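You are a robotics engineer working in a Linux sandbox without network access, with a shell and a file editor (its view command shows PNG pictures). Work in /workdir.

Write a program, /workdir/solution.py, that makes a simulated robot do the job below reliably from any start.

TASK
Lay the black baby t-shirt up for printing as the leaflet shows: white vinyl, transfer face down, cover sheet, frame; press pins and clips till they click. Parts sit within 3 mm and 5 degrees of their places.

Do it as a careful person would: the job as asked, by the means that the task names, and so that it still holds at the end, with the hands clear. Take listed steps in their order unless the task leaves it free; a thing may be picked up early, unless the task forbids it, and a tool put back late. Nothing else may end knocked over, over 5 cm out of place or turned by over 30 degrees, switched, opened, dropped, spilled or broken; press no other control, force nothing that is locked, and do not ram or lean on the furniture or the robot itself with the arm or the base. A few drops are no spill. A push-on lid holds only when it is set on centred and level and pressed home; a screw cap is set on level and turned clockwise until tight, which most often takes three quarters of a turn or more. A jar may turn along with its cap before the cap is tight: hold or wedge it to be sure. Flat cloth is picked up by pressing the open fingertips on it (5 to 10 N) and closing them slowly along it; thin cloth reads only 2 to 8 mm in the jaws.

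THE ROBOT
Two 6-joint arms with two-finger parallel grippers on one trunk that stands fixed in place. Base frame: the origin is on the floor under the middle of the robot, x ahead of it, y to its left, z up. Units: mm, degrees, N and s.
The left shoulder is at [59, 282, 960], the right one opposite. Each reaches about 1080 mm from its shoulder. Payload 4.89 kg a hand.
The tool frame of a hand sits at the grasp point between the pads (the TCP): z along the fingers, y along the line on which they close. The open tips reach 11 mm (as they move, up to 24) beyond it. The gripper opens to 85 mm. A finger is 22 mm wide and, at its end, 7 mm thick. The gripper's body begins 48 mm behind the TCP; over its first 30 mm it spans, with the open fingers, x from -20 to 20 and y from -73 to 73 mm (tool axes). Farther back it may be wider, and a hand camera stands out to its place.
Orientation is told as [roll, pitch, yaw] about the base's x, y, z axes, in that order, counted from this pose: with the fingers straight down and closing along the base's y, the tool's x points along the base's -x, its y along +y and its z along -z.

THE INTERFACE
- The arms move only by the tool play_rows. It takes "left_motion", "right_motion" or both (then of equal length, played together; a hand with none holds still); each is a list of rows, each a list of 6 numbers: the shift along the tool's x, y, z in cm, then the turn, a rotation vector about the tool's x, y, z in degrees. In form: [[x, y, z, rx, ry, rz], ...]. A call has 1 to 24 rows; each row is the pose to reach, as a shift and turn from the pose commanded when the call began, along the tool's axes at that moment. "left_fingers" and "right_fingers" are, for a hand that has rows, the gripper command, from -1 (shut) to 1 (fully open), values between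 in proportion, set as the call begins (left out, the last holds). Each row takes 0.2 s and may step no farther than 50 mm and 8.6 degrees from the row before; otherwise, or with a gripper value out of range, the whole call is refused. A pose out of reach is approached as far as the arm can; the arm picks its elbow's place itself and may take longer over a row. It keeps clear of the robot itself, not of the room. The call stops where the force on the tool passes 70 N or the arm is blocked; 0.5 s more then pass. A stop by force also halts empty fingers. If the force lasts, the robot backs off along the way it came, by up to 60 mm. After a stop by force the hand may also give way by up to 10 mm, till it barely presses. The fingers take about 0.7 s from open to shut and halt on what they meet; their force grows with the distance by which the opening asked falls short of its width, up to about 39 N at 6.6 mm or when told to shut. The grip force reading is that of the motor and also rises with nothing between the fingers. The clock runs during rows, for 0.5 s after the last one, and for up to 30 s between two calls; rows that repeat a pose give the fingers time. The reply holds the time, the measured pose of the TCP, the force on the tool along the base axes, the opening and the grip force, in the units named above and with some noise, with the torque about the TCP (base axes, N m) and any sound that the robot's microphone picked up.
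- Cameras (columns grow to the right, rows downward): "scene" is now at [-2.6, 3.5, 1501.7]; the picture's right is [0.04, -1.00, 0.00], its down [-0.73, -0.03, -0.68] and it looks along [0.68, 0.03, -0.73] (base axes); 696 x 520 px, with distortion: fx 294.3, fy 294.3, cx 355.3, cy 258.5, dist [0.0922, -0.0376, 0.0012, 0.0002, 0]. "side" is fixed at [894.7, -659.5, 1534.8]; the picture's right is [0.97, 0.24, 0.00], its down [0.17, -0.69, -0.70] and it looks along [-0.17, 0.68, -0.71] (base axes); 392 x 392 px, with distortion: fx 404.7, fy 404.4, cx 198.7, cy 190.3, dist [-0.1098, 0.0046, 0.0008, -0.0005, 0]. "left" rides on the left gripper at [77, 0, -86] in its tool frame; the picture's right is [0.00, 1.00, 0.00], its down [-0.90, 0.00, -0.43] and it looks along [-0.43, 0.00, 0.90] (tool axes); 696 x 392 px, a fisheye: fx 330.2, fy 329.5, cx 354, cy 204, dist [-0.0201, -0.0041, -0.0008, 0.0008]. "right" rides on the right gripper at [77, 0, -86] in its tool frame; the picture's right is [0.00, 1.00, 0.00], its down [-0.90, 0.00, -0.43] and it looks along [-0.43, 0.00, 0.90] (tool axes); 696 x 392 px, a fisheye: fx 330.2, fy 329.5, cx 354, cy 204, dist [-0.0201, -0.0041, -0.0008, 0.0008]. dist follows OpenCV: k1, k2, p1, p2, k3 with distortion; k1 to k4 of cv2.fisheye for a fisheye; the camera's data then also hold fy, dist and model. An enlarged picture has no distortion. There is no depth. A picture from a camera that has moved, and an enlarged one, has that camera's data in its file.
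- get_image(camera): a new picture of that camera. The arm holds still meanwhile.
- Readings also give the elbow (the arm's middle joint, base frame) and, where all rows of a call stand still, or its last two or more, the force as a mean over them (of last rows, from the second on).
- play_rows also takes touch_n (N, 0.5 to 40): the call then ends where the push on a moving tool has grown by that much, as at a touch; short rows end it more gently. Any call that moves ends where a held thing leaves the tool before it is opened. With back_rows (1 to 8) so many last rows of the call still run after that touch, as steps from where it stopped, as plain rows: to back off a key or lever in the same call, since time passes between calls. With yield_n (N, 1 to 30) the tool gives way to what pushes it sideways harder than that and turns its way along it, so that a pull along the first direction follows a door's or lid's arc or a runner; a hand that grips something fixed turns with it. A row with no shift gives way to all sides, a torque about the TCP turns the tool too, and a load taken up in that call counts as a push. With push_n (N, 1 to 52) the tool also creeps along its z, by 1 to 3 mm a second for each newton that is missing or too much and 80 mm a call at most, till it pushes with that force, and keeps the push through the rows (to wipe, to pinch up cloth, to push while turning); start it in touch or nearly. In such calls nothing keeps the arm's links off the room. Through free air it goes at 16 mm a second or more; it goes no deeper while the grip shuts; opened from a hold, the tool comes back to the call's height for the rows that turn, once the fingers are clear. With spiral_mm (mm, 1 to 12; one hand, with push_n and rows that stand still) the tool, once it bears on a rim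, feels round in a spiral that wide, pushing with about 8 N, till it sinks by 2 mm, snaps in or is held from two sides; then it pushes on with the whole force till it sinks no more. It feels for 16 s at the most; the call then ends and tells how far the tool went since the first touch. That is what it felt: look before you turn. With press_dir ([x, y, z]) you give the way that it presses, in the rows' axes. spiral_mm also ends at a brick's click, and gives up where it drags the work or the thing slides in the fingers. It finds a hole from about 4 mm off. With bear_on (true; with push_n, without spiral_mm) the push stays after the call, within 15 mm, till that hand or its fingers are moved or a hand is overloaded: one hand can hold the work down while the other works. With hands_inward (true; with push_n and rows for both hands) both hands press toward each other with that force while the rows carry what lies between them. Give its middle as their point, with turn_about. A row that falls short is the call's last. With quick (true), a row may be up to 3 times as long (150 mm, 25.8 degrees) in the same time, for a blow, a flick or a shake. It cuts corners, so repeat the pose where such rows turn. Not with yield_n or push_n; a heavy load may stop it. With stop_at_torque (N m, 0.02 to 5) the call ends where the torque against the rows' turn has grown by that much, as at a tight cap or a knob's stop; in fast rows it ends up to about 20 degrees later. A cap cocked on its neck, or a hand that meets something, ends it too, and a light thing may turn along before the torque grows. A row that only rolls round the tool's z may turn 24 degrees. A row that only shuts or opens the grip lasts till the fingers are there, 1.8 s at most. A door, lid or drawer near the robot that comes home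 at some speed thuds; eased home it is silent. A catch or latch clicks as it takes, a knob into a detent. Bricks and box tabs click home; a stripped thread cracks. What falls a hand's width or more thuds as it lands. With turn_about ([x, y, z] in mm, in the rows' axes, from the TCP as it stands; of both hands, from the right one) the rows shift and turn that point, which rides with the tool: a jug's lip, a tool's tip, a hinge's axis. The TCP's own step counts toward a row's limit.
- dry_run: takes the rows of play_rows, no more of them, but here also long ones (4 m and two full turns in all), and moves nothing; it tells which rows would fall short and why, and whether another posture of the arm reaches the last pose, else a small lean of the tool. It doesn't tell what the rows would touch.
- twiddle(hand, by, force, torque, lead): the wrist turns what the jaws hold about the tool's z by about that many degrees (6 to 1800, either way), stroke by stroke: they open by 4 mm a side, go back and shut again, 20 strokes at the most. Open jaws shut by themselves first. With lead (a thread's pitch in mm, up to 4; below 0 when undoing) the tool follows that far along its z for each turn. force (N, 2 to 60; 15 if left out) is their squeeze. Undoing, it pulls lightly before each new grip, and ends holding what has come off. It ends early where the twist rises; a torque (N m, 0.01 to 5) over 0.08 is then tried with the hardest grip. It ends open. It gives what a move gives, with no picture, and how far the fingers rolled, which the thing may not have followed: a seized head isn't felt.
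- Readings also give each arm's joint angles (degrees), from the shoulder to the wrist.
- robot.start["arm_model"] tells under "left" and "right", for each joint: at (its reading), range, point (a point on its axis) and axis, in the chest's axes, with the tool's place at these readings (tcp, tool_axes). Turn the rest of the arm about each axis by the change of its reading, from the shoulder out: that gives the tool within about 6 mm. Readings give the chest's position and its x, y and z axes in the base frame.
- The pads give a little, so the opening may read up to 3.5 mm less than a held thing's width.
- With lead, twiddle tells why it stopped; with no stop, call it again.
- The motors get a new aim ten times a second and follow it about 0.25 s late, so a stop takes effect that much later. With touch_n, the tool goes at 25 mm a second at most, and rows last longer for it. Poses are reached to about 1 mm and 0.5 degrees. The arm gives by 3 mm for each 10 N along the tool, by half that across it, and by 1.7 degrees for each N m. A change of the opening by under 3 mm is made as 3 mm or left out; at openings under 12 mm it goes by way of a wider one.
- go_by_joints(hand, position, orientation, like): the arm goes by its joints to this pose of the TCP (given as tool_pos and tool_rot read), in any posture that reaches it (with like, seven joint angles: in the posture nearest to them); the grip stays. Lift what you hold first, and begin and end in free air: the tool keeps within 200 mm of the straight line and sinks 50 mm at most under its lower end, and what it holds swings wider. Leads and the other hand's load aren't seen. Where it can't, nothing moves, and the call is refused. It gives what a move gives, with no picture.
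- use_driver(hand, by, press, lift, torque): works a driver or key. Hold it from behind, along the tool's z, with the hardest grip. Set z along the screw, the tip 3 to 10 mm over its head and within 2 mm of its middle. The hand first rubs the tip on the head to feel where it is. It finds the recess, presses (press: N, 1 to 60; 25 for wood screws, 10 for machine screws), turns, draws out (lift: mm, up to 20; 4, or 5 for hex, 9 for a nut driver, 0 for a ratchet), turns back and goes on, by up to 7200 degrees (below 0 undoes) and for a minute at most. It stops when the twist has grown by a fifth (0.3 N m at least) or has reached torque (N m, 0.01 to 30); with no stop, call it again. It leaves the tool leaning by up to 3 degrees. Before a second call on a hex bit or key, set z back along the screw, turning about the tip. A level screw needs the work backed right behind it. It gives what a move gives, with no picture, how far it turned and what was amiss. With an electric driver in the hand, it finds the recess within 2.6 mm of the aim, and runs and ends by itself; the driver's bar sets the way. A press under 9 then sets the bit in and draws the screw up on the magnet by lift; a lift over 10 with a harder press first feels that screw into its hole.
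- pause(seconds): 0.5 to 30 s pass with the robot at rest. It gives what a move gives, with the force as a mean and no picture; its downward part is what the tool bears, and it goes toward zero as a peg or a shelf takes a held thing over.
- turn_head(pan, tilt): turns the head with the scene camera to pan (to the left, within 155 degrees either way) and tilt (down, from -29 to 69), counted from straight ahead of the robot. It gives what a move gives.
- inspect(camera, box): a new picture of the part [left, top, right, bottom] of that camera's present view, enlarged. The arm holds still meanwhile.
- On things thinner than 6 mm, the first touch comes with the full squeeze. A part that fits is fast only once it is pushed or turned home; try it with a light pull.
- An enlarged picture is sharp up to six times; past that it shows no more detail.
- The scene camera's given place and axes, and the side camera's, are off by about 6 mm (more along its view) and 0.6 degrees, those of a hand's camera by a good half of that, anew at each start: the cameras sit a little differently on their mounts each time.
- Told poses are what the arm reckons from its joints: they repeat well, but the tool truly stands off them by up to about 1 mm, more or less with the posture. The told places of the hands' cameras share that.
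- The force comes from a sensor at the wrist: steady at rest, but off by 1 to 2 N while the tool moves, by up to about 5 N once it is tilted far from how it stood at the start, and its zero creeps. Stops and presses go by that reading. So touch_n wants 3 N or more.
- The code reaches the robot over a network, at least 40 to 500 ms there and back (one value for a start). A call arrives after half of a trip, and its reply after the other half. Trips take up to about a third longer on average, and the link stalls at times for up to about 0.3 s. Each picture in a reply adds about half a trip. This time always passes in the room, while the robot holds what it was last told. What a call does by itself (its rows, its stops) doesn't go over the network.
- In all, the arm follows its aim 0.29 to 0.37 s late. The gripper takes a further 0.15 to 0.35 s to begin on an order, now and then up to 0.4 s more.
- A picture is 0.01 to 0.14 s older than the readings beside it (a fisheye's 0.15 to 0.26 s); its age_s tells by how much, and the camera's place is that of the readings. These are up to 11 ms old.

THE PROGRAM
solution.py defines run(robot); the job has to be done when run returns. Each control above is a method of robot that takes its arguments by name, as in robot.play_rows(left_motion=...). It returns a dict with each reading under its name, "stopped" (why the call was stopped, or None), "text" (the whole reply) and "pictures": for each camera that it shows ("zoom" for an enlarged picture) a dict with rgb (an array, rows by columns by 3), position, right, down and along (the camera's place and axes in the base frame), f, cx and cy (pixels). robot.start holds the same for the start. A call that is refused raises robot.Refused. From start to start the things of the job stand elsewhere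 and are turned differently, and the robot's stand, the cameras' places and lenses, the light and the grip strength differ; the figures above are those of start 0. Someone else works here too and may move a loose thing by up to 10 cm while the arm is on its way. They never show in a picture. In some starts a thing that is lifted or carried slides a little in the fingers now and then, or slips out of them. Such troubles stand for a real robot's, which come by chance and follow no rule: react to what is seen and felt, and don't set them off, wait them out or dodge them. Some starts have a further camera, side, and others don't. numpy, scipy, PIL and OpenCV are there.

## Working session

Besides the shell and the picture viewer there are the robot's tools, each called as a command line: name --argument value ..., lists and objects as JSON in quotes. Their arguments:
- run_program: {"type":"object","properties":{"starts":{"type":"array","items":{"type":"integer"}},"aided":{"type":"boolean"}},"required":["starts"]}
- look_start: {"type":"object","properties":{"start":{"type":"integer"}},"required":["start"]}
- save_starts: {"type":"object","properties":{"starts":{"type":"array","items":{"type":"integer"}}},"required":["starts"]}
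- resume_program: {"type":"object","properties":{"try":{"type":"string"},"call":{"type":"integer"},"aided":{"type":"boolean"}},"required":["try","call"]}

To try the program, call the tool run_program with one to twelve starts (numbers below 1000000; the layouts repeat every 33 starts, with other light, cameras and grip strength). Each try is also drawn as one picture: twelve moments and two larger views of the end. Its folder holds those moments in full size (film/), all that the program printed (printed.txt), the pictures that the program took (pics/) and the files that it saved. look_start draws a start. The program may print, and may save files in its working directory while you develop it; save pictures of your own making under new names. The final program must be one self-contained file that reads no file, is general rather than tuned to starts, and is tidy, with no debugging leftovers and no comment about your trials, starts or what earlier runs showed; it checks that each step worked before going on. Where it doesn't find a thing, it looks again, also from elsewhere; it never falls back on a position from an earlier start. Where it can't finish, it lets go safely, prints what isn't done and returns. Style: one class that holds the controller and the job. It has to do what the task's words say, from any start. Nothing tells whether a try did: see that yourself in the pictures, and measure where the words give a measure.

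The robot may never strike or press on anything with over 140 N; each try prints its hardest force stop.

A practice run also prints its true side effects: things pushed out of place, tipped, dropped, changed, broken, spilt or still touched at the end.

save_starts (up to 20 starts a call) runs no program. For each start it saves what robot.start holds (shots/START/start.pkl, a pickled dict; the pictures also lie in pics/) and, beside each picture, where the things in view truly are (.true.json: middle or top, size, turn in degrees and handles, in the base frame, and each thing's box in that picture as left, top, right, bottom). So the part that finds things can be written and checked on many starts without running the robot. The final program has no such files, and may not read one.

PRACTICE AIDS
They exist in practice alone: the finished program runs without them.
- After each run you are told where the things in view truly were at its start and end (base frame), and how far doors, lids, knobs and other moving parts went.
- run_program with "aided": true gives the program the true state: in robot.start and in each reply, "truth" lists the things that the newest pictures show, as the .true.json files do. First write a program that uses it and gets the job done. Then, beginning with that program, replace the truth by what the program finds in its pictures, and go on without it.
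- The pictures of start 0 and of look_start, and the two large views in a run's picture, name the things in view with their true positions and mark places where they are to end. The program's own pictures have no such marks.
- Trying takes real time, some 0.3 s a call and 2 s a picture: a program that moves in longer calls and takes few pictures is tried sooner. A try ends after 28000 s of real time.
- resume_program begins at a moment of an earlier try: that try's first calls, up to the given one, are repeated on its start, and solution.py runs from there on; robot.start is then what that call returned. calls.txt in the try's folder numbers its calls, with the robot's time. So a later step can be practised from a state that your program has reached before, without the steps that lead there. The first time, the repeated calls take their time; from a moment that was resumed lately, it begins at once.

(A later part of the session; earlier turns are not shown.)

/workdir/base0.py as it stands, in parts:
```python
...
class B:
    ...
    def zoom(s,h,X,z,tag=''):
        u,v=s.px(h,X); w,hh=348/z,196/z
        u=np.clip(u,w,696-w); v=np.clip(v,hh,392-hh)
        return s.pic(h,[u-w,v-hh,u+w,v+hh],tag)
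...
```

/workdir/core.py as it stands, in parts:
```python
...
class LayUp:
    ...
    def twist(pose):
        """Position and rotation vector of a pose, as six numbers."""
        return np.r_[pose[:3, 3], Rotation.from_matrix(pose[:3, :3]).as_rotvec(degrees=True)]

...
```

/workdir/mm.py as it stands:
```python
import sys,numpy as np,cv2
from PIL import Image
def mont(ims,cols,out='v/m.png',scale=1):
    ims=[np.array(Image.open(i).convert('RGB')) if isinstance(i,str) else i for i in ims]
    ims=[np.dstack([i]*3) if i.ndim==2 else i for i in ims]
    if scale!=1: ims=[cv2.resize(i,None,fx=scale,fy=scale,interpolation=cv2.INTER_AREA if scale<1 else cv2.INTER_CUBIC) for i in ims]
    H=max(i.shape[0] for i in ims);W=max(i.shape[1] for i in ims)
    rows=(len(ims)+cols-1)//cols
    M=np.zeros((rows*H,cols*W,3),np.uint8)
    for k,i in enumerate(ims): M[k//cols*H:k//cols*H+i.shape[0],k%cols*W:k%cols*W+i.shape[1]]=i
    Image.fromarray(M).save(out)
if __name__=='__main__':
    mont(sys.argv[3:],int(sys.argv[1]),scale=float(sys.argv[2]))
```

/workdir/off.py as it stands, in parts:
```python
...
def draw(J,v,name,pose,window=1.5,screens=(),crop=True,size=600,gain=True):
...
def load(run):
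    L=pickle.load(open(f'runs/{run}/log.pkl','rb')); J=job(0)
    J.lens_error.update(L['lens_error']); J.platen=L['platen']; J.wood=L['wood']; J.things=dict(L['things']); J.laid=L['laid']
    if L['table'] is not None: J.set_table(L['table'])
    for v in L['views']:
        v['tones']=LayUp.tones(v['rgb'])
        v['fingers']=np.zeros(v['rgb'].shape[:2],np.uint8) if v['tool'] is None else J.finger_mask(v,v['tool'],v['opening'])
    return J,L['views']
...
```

run_program --starts '[18]'

```text
start 18: the program ran to its end; ended at 215 s after 94 calls; force stops 0; side effects: lay pin0 is still touched; picture: runs/009_start18/film.png
truly, at the start (base frame, mm): silicone pad middle [783.0, 159.0, 732.0], turned -90.0 degrees; black baby t-shirt middle [988.0, 144.0, 735.0], turned -92.0 degrees; white vinyl sheet middle [836.0, -322.0, 729.0], turned -88.0 degrees; sunrise transfer card middle [980.0, -322.0, 729.0], turned -91.0 degrees; brown cover sheet middle [689.0, -321.0, 729.0], turned -95.0 degrees; hold-down frame middle [959.0, -96.0, 732.0], turned -76.0 degrees; register pin middle [674.0, -10.0, 726.0], turned 69.0 degrees; register pin middle [611.0, -197.0, 726.0], turned -145.0 degrees; push clip middle [823.0, 33.0, 729.0], turned -54.0 degrees; push clip middle [626.0, -62.0, 729.0], turned -124.0 degrees; push clip middle [849.0, -212.0, 729.0], turned 63.0 degrees; push clip middle [686.0, 42.0, 729.0], turned -9.0 degrees; microfibre cloth middle [782.0, 452.0, 903.0], its own corners [[658.0, 322.0, 903.0], [902.0, 326.0, 904.0], [900.0, 573.0, 903.0], [657.0, 569.0, 904.0]], 100% lying open; pin block middle [650.0, 115.0, 727.0], turned -90.0 degrees; sponge middle [960.0, 340.0, 916.0]; grooved post middle [900.0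, -532.0, 802.0], turned -90.0 degrees
truly, at the end (base frame, mm): silicone pad middle [806.0, -101.0, 755.0], turned -90.0 degrees; black baby t-shirt middle [988.0, 144.0, 735.0], turned -92.0 degrees; white vinyl sheet middle [836.0, -322.0, 729.0], turned -88.0 degrees; sunrise transfer card middle [980.0, -322.0, 729.0], turned -91.0 degrees; brown cover sheet middle [689.0, -321.0, 729.0], turned -95.0 degrees; hold-down frame middle [959.0, -96.0, 732.0], turned -76.0 degrees; register pin middle [674.0, -10.0, 777.0], turned 72.0 degrees; register pin middle [611.0, -197.0, 726.0], turned -145.0 degrees; push clip middle [823.0, 33.0, 729.0], turned -54.0 degrees; push clip middle [626.0, -62.0, 729.0], turned -124.0 degrees; push clip middle [849.0, -212.0, 729.0], turned 63.0 degrees; push clip middle [686.0, 42.0, 729.0], turned -9.0 degrees; pin block middle [650.0, 115.0, 727.0], turned -90.0 degrees; microfibre cloth middle [782.0, 452.0, 903.0], its own corners [[658.0, 322.0, 903.0], [902.0, 326.0, 904.0], [900.0, 573.0, 903.0], [657.0, 569.0, 904.0]], 100% lying open
[54 t=123] == pad
[59 t=142] pad right lean 23.999911393271503
[64 t=159] remeasure pad 0.94 [ 1.5  -1.07  0.54 -0.01  0.    0.03]
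[67 t=167] down False [0.28 0.29 0.3 ] [-0.4  0.3  1.4]
[68 t=168] width 3.2 37.5 [0.  1.  1.3]
[70 t=172] lifted 3.2 [-0.2  0.2 -0.1] [-0.12, -0.09, 0.01]
[71 t=172] hold 0.63 [ 0.12  2.29 -0.03  0.19 -0.29  0.26]
[73 t=176] hold 0.64 [-0.28  0.33  0.07  0.16 -0.54 -0.  ]
[73 t=176] platen 0.83 [-0.27  0.24  0.06 -0.    0.   -0.05]
[75 t=179] hold 0.61 [ 0.11  1.38  0.23  0.35  0.23 -0.17]
[75 t=179] platen 0.86 [-0.52 -0.26  0.1  -0.    0.   -0.04]
[80 t=187]    >> stopped in row 7 (right hand): TOUCH
[80 t=187] laid True [ 0.1  -0.31  3.32  0.06 -0.09  0.17] [0.6 0.3 0.8]
[83 t=191] rests 0.87 [ 0.56  0.35  2.26 -0.2  -0.38  0.2 ]
[83 t=191] == pin 1
[85 t=195] pin 1 right lean -35.0
[87 t=200] remeasure pin 1 0.39 [ 0.   -0.59  0.17  0.46  0.    0.  ]
[90 t=209]    >> stopped in row 21 (right hand): TOUCH
[90 t=209] down True [-0.41  0.16 -0.84] [ 1.8 -1.2  1.4]
[91 t=211] width 8.1 41.7 [ 1.8 -0.7  0.7]
[93 t=214] lifted 8.1 [ 2.4 -0.7 -0.4] [0.11, 0.27, -0.25]
[94 t=214] hold 0.0 [ 0. -0.  0.  0.  0.  0.]
[94 t=214] pick failed
[94 t=214] == end
cpu 10.301704588 wall 163.51951599121094
```

```bash
cd /workdir && python3 - <<'E'
from off import *
J,V=load('009_start18')
W=V[-8:]
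ims=[]
for v in W[1:]:
    if v['held']: ims.append(draw(J,v,v['held']['name'],v['tool']@v['held']['pose'],crop=False))
    else: ims.append(v['rgb'])
print([(v['n'],v['tag'][-2],round(v['f'])) for v in W[1:]])
mont([ims[i] for i in (0,2,3,5,6)]+[V[-9]['rgb']],3,scale=.72)
E
```

```text
[(71, 'check_hold', 441), (73, 'lay_flat', 372), (75, 'lay_flat', 162), (83, 'lay_flat', 653), (85, 'look', 1255), (87, 'remeasure', 1884), (94, 'check_hold', 1879)]
```

View /workdir/v/m.png

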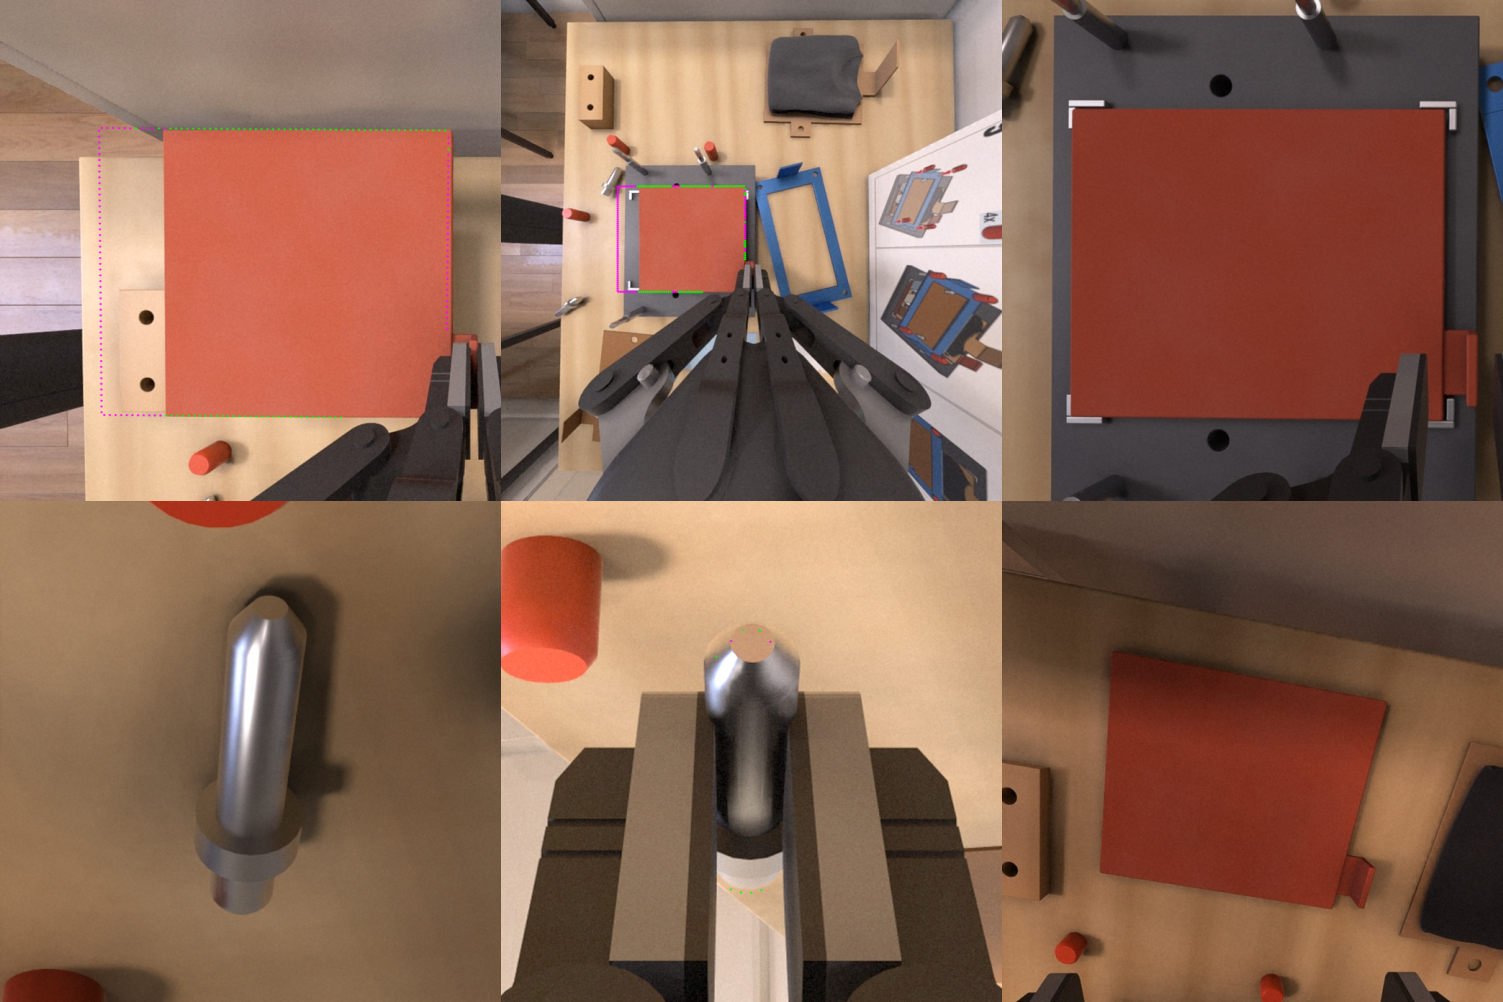

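```bash
cd /workdir && ls runs/009_start18/film; cat runs/009_start18/pics/*_zoom.json | head -0; python3 - <<'E'
from off import *
import glob,json
J,V=load('009_start18')
for v in V[-7:-4]: print(v['n'],v['f'],v['centre'],v['rgb'].shape,J.twist(v['told']),J.twist(v['tool']@v['held']['pose']))
f=sorted(glob.glob('runs/009_start18/pics/*zoom.json'))[-7]; print(f,open(f).read())
E
```

```text
00_0s.png
01_11s.png
02_32s.png
03_46s.png
04_70s.png
05_82s.png
06_108s.png
07_123s.png
08_150s.png
09_168s.png
10_200s.png
11_215s.png
71 440.7 [653.7 423. ] (696, 696, 3) [862.07 147.88 944.11 178.54  -0.28  -0.05] [757.56 159.3  799.87  -0.03  -0.45 -90.56]
73 372.0 [636.9 413. ] (696, 696, 3) [ 883.59 -112.88  944.09  178.68   -0.33   -0.46] [ 780.66 -101.32  800.32   -0.24   -0.52  -90.27]
75 162.3 [347.9 347.9] (696, 696, 3) [ 884.75 -115.36  902.01 -179.93    0.06    0.76] [ 781.64 -100.3   759.03    0.5     0.24  -90.09]
runs/009_start18/pics/093_zoom.json {"position": [861.9, 147.6, 943.2], "right": [1.0, -0.0031, -0.0005], "down": [-0.0031, -0.9997, 0.0254], "along": [-0.0006, -0.0254, -0.9997], "f": 440.7, "cx": 653.7, "cy": 423.0, "age_s": 0.212}
```

View /workdir/runs/009_start18/film.png

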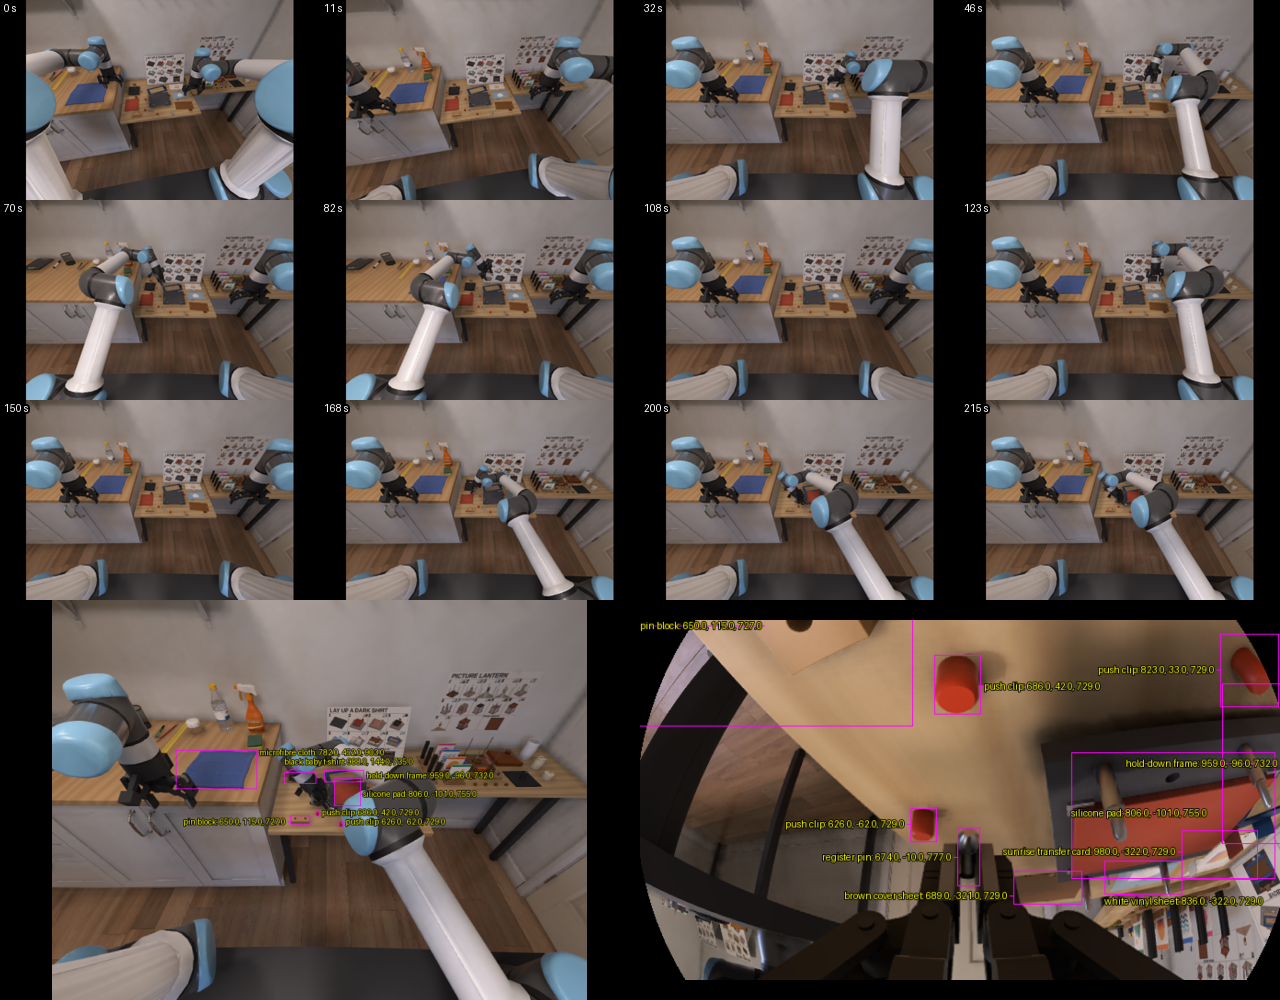

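```bash
cd /workdir && python3 - <<'E'
from off import *
J,V=load('009_start18')
a,b,c=V[-7:-4]
up=lambda im,k:cv2.resize(im,None,fx=k,fy=k,interpolation=cv2.INTER_CUBIC)
mont([b['rgb'],up(c['rgb'][226:446,160:380],3.16)],2)
E
```

```text
(no output)
```

View /workdir/v/m.png

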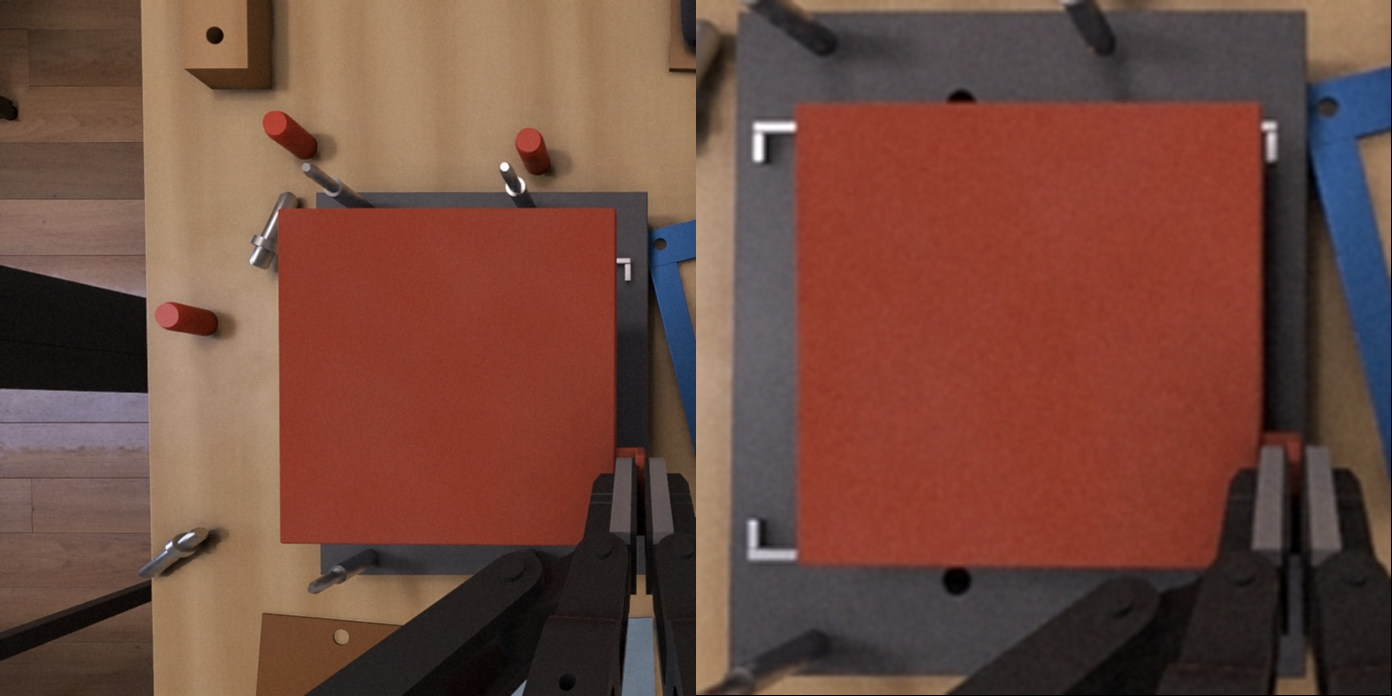

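```bash
cd /workdir && cat > solution.py <<'E'
import numpy as np
def box(P,X,r):
    d=np.array(X)-P['position']; z=d@P['along']; u=P['cx']+P['f']*(d@P['right'])/z; v=P['cy']+P['f']*(d@P['down'])/z; h=r*P['f']/z
    return [int(u-h),int(v-h),int(u+h),int(v+h)]
def run(robot):
    for c in ('scene','side'):
        try:
            P=robot.get_image(camera=c)['pictures'][c]
            robot.inspect(camera=c,box=box(P,[800,-100,790],140))
        except Exception as e: print(c,e)
    robot.get_image(camera='right')
    robot.inspect(camera='right',box=[20,80,240,300])
E
```

```text
(no output)
```

resume_program --try "009_start18" --call 73

```text
start 18: the program ran to its end; ended at 179 s after 6 calls; force stops 0; side effects: lay pad is still touched; picture: runs/010_start18/film.png
truly, at the start (base frame, mm): silicone pad middle [783.0, 159.0, 732.0], turned -90.0 degrees; black baby t-shirt middle [988.0, 144.0, 735.0], turned -92.0 degrees; white vinyl sheet middle [836.0, -322.0, 729.0], turned -88.0 degrees; sunrise transfer card middle [980.0, -322.0, 729.0], turned -91.0 degrees; brown cover sheet middle [689.0, -321.0, 729.0], turned -95.0 degrees; hold-down frame middle [959.0, -96.0, 732.0], turned -76.0 degrees; register pin middle [674.0, -10.0, 726.0], turned 69.0 degrees; register pin middle [611.0, -197.0, 726.0], turned -145.0 degrees; push clip middle [823.0, 33.0, 729.0], turned -54.0 degrees; push clip middle [626.0, -62.0, 729.0], turned -124.0 degrees; push clip middle [849.0, -212.0, 729.0], turned 63.0 degrees; push clip middle [686.0, 42.0, 729.0], turned -9.0 degrees; microfibre cloth middle [782.0, 452.0, 903.0], its own corners [[658.0, 322.0, 903.0], [902.0, 326.0, 904.0], [900.0, 573.0, 903.0], [657.0, 569.0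, 904.0]], 100% lying open; pin block middle [650.0, 115.0, 727.0], turned -90.0 degrees; sponge middle [960.0, 340.0, 916.0]; grooved post middle [900.0, -532.0, 802.0], turned -90.0 degrees
truly, at the end (base frame, mm): silicone pad middle [804.0, -101.0, 811.0], turned -90.0 degrees; black baby t-shirt middle [988.0, 144.0, 735.0], turned -92.0 degrees; white vinyl sheet middle [836.0, -322.0, 729.0], turned -88.0 degrees; sunrise transfer card middle [980.0, -322.0, 729.0], turned -91.0 degrees; brown cover sheet middle [689.0, -321.0, 729.0], turned -95.0 degrees; hold-down frame middle [959.0, -96.0, 732.0], turned -76.0 degrees; register pin middle [674.0, -10.0, 726.0], turned 69.0 degrees; register pin middle [611.0, -197.0, 726.0], turned -145.0 degrees; push clip middle [823.0, 33.0, 729.0], turned -54.0 degrees; push clip middle [626.0, -62.0, 729.0], turned -124.0 degrees; push clip middle [849.0, -212.0, 729.0], turned 63.0 degrees; push clip middle [686.0, 42.0, 729.0], turned -9.0 degrees; leaflet middle [1126.0, -210.0, 865.0], turned -90.0 degrees; pin block middle [650.0, 115.0, 727.0], turned -90.0 degrees; grooved post middle [900.0, -532.0, 802.0], turned -90.0 degrees; grooved post middle [962.0, -532.0, 802.0], turned -90.0 degrees
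```

```bash
cd /workdir && ls runs/010_start18/pics | grep png; python3 - <<'E'
from mm import mont
import glob
f=[x for x in sorted(glob.glob('runs/010_start18/pics/*.png')) if not x.split('/')[-1].startswith('000')]
print(f); mont([x for x in f if 'zoom' in x or 'right' in x][-4:],2,scale=.8)
E
```

```text
096_zoom.png
097_scene.png
098_zoom.png
099_side.png
100_zoom.png
101_right.png
102_zoom.png
['runs/010_start18/pics/096_zoom.png', 'runs/010_start18/pics/097_scene.png', 'runs/010_start18/pics/098_zoom.png', 'runs/010_start18/pics/099_side.png', 'runs/010_start18/pics/100_zoom.png', 'runs/010_start18/pics/101_right.png', 'runs/010_start18/pics/102_zoom.png']
```

View /workdir/v/m.png

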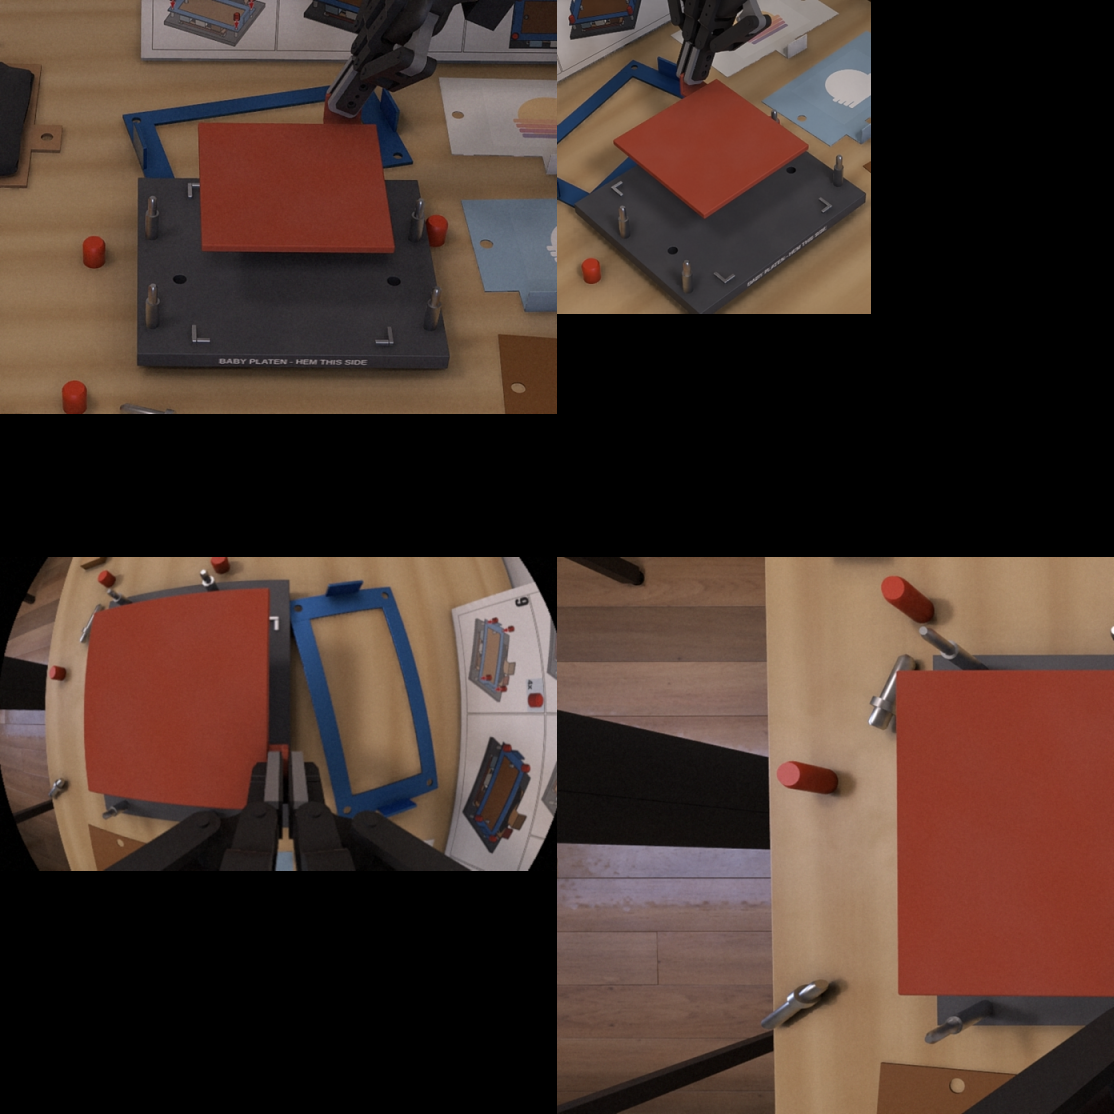

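```bash
cd /workdir && python3 - <<'E'
import json,numpy as np,cv2
from mm import mont
np.set_printoptions(suppress=True,precision=1)
ims=[]
for n in ('098','100','102'):
    P=json.load(open(f'runs/010_start18/pics/{n}_zoom.json')); im=cv2.imread(f'runs/010_start18/pics/{n}_zoom.png')[...,::-1].astype(float)
    m=((im[...,0]>1.9*im[...,1])&(im[...,0]>60)).astype(np.uint8); m=cv2.morphologyEx(m,cv2.MORPH_OPEN,np.ones((5,5)))
    c=max(cv2.findContours(m,cv2.RETR_EXTERNAL,cv2.CHAIN_APPROX_NONE)[0],key=cv2.contourArea); q=cv2.approxPolyDP(c,4,True)[:,0]
    R=np.array([P['right'],P['down'],P['along']]); print(n,P['position'],im.shape,P['f'])
    for u,v in q:
        d=np.array([(u-P['cx'])/P['f'],(v-P['cy'])/P['f'],1])@R; o=np.array(P['position'])
        print('  ',u,v,[ (o+d*(z-o[2])/d[2])[:2].round(1).tolist() for z in (803,780)])
E
```

```text
098 [-0.4, 0.1, 1505.0] (517, 696, 3) 1998.3
   469 157 [[873.9, -169.3], [902.5, -174.9]]
   425 154 [[876.5, -145.0], [905.2, -149.8]]
   413 147 [[882.7, -138.9], [911.7, -143.4]]
   410 136 [[892.6, -138.0], [921.9, -142.5]]
   403 155 [[875.6, -132.6], [904.3, -137.0]]
   250 153 [[877.2, -47.3], [906.0, -48.8]]
   252 311 [[748.2, -44.5], [772.7, -46.0]]
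   492 314 [[746.1, -167.4], [770.6, -172.9]]
100 [211.3, 397.6, 1538.5] (392, 392, 3) 1491.7
   202 101 [[866.3, -163.9], [886.8, -181.5]]
   167 110 [[876.7, -137.9], [897.5, -154.6]]
   154 102 [[890.6, -136.8], [911.8, -153.5]]
   156 125 [[869.5, -120.7], [890.0, -136.9]]
   71 175 [[870.3, -41.2], [890.9, -54.9]]
   181 270 [[745.9, -37.0], [762.7, -50.5]]
   313 185 [[743.0, -159.6], [759.6, -177.0]]
102 [883.5, -113.1, 943.4] (696, 696, 3) 450.7
   426 143 [[749.2, -39.6], [727.2, -27.5]]
   428 546 [[746.6, -165.2], [724.1, -173.8]]
   695 549 [[831.0, -166.3], [822.4, -175.1]]
   695 142 [[832.6, -39.8], [824.2, -27.8]]
```

```bash
cd /workdir && ls && wc -l src/*.py && cat build.sh && cat src/00_head.py src/10_math.py
```

```text
__pycache__
base0.py
build.sh
cal0.py
cal1.py
ck.py
col.py
core.py
d0.pkl
d1.py
d2.py
d3.py
devlib.py
dims.py
geo.py
le0.pkl
mm.py
mont.py
off.py
pics
runs
shots
solution.py
src
start0
t1.py
t2.py
t3.py
t4.py
t5.py
truths.py
v
   92 src/00_head.py
   76 src/10_math.py
  168 src/20_body.py
  140 src/30_move.py
  299 src/40_see.py
  146 src/50_find.py
  168 src/55_spot.py
   84 src/60_plan.py
  155 src/70_skills.py
 1328 total
#!/bin/bash
# usage: build.sh [dev tail]
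cd /workdir; cat src/[0-8]*.py > core.py
if [ -n "$1" ]; then cat core.py devlib.py $1 > solution.py; else cat core.py src/9*.py > solution.py; fi
python3 -m py_compile solution.py
"""Lay a baby t-shirt up on its printing platen, step by step as the leaflet shows.

Lengths are in mm and angles in degrees; a pose is a 4 x 4 matrix. The platen's own frame lies on
its top face midway between the two pin holes, with y toward the collar end. Each flat part's frame
lies on its underside, so that it coincides with the platen's in plan once the part is laid.
"""
import functools
import itertools

import cv2
import numpy as np
from scipy.spatial.transform import Rotation


class LayUp:
    """Controller and job."""

    # ---- The robot.
    HANDS = ("left", "right")
    SIDE = {"left": 1, "right": -1}
    DOWN = np.diag([-1.0, 1.0, -1.0, 1.0])
    LENS = np.array([[0, -0.9026, -0.4305, 77], [1, 0, 0, 0], [0, -0.4305, 0.9026, -86], [0, 0, 0, 1]])
    UPPER_ARM, FOREARM, WRIST_ASIDE, WRIST_AHEAD, WRIST_TO_TCP = 425.0, 392.0, 134.0, 100.0, 242.0
    STRETCH_LIMIT, ROLL_LIMIT = 811.0, 168.0

    # ---- The workplace: boxes (x0, x1, y0, y1, z0, z1) about the middle of the work table's top.
    TABLE_HEIGHT = 720.0
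    TABLE_FROM_PLATEN = (0.0, 108.0, 0.0, 90.0)
    TABLE_HALF = (300.0, 349.0)
    CUPBOARD = [(-305, 320, 347, 1100, 147, 182), (-295, 320, 358, 1100, -720, 150)]
    NEIGHBOURS = [(5, 135, 385, 500, 180, 214), (165, 260, 405, 535, 180, 410),
                  (-85, 320, -1100, -349, -30, 22), (-20, 230, -620, -408, 20, 140),
                  (305, 400, -1100, 1100, -720, 900)]
    LEAFLET = dict(foot=166.0, y=(-322.0, 102.0), lean=20.0, length=310.0)

    # ---- The platen and the parts.
    PLATEN_HEIGHT = 22.0
    PLATEN = (-102, 102, -70, 106)
    PIN_HOLES = ((-73.0, 0.0), (73.0, 0.0))
    POSTS = ((-92.0, -43.0), (92.0, -43.0), (-92.0, 43.0), (92.0, 43.0))
    POST_TOP, PIN_TOP = 36.0, 36.0
    PIN_LENGTH, PIN_STUB = 47.0, 11.0
    CLIP_RADIUS, CLIP_HEIGHT = 8.0, 18.0
    # plates: (x0, x1, y0, y1); holes: (x, y, r); tabs: (x, y, turn, width, gauge, top); seat: over the platen.
    FLAT = {
        "pad": dict(plates=((-62, 62, -57, 93), (26, 52, 93, 106)), thick=4.0, holes=(),
                    tabs=((39, 104.5, 0, 26, 3.0, 23.5),), seat=0.0),
        "shirt": dict(plates=((-62, 62, -56.5, 93.5), (-84, 84, -15.5, 15.5), (-18, 18, 93.5, 114)), thick=2.5,
                      holes=((-73, 0, 4.5), (73, 0, 4.5)), tabs=((0, 112.5, 0, 36, 3.0, 30),), seat=5.0),
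        "vinyl": dict(plates=((-83, 83, -48, 48), (-59, -31, -68, -48)), thick=0.8,
                      holes=((-73, 0, 4.6), (73, 0, 4.6)), tabs=((-45, -67.4, 0, 28, 1.2, 19),), seat=17.0),
        "transfer": dict(plates=((-83, 83, -48, 48), (-14, 14, -68, -48)), thick=0.8,
                         holes=((-73, 0, 4.6), (73, 0, 4.6)), tabs=((0, -67.4, 0, 28, 1.2, 19),), seat=18.0),
        "cover": dict(plates=((-83, 83, -48, 48), (31, 59, -68, -48)), thick=0.8,
                      holes=((-73, 0, 4.6), (73, 0, 4.6)), tabs=((45, -67.4, 0, 28, 1.2, 19),), seat=19.0),
        "frame": dict(plates=((-101, -80, -52, 52), (80, 101, -52, 52), (-80, 80, -52, -36), (-80, 80, 36, 52)),
                      thick=2.0, holes=tuple((x, y, 3.4) for x, y in POSTS),
                      tabs=((-99.5, 0, 90, 30, 3.0, 23), (99.5, 0, 90, 30, 3.0, 23)), seat=21.0),
    }
    CLOTH = (-56, 56, -50, 79, 0, 12)
    PARTS = ("pad", "pin 1", "pin 2", "shirt", "vinyl", "transfer", "cover", "frame",
             "clip 1", "clip 2", "clip 3", "clip 4")
    # Round parts, as (height, radius) from the lower end.
    ROUND = {"pin": ((0, 4), (11, 4), (11, 6.5), (16, 6.5), (16, 4), (43.5, 4), (47, 1.7)),
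             "clip": ((0, 8), (16.3, 8), (18, 6.4))}
    PIN_PATCHES = ((-1, (-29, 29, -9, 9)), (0, (-25, 25, -6, 6)), (1, (-23, 23, -3.5, 3.5)))
    BLOCK, BLOCK_HOLES = (-40, 40, -18, 18, 0, 14), ((-22.0, 0, 4.7), (22.0, 0, 4.7))
    CLIP_SEAT = 23.0
    HOVER = 50.0
    OPENING = dict.fromkeys(FLAT, 18.0) | {"pin": 20.0, "clip": 26.0}
    # Tones are log(red / green), log(blue / green) and log brightness; COLOURS are less the table's.
    WOOD = (0.25, -0.42, 4.8)
    COLOURS = {"table": (0.0, 0.0, 0.0), "shade": (0.02, 0.0, -0.5), "red": (0.72, -0.04, -0.45),
               "shirt": (-0.17, 0.33, -1.25), "platen": (-0.18, 0.35, -0.5), "vinyl": (-0.33, 0.42, 0.15),
               "transfer": (-0.16, 0.29, 0.42), "cover": (0.23, -0.2, -0.48), "frame": (-0.68, 0.8, -0.6)}

    def __init__(self, robot):
        self.robot = robot
        self.state = dict(robot.start)
        self.lenses = {hand: {key: robot.start["pictures"][hand][key] for key in ("f", "cx", "cy")}
                       for hand in self.HANDS}
        self.lens_error = {hand: np.eye(4) for hand in (*self.HANDS, "scene")}
        self.wood = {}
        self.platen = {}
        self.table = None
        self.furniture = None
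        self.things = {}
        self.laid = []
        self.held = None
        self.heard = ""
        self.dbg = []

    # ------------------------------------------------------------------ poses

    @staticmethod
    def pose(shift=(0, 0, 0), turn=(0, 0, 0)):
        """The pose with this position and rotation vector."""
        result = np.eye(4)
        result[:3, :3] = cv2.Rodrigues(np.radians(np.asarray(turn, float)))[0]
        result[:3, 3] = shift
        return result

    @classmethod
    def level(cls, x, y, z, yaw=0.0):
        return cls.pose((x, y, z), (0, 0, yaw))

    @staticmethod
    def apply(pose, points):
        return np.asarray(points, float) @ pose[:3, :3].T + pose[:3, 3]

    @staticmethod
    def shifted(pose, shift):
        """The pose moved along the base axes."""
        result = pose.copy()
        result[:3, 3] += shift
        return result

    @classmethod
    def raised(cls, pose, height):
        return cls.shifted(pose, (0, 0, height))

    @staticmethod
    def twist(pose):
        """Position and rotation vector of a pose, as six numbers."""
        return np.r_[pose[:3, 3], Rotation.from_matrix(pose[:3, :3]).as_rotvec(degrees=True)]

    @staticmethod
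    def yaw_of(pose):
        return np.degrees(np.arctan2(pose[1, 0] - pose[0, 1], pose[0, 0] + pose[1, 1]))

    @staticmethod
    def tilt_of(pose):
        return np.degrees(np.arccos(np.clip(pose[2, 2], -1, 1)))

    @classmethod
    def tool_pose(cls, tips, yaw, lean=0.0, roll=0.0, opening=0.0):
        """The tool pose with the fingertips at a point; lean > 0 lifts the camera's side."""
        result = cls.level(*tips, yaw) @ cls.pose(turn=(roll, lean, 0)) @ cls.DOWN
        return result @ cls.pose((0, 0, -cls.tip_reach(opening)))

    @staticmethod
    def tip_reach(opening):
        """How far the fingertips stand beyond the TCP."""
        return np.sqrt(57.5 ** 2 - (opening / 2 - 5.7) ** 2) - 33.0

    @classmethod
    def blend(cls, start, end, long_way=False, step=12.0):
        """Poses from start (left out) to end; the yaw and the lean within it change evenly."""
        parts = []
        for pose in (start, end):
            upright = pose @ cls.DOWN
            yaw = cls.yaw_of(upright)
            parts.append((yaw, cls.twist(cls.level(0, 0, 0, -yaw) @ upright)[3:]))
        (yaw, lean), (end_yaw, end_lean) = parts
        turn = (end_yaw - yaw + 180) % 360 - 180
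        if long_way:
            turn -= 360 * np.sign(turn)
        shift = end[:3, 3] - start[:3, 3]
        angle = abs(turn) + np.linalg.norm(end_lean - lean)
        count = int(max(1, np.ceil(np.linalg.norm(shift) / step), np.ceil(angle * 3 / step)))
        share = np.arange(1, count + 1)[:, None] / count
        turns = (Rotation.from_rotvec((yaw + turn * share) * [0, 0, 1], degrees=True)
                 * Rotation.from_rotvec(lean + (end_lean - lean) * share, degrees=True))
        poses = np.tile(np.eye(4), (count, 1, 1))
        poses[:, :3, :3] = turns.as_matrix() @ cls.DOWN[:3, :3]
        poses[:, :3, 3] = start[:3, 3] + shift * share
        return poses
```

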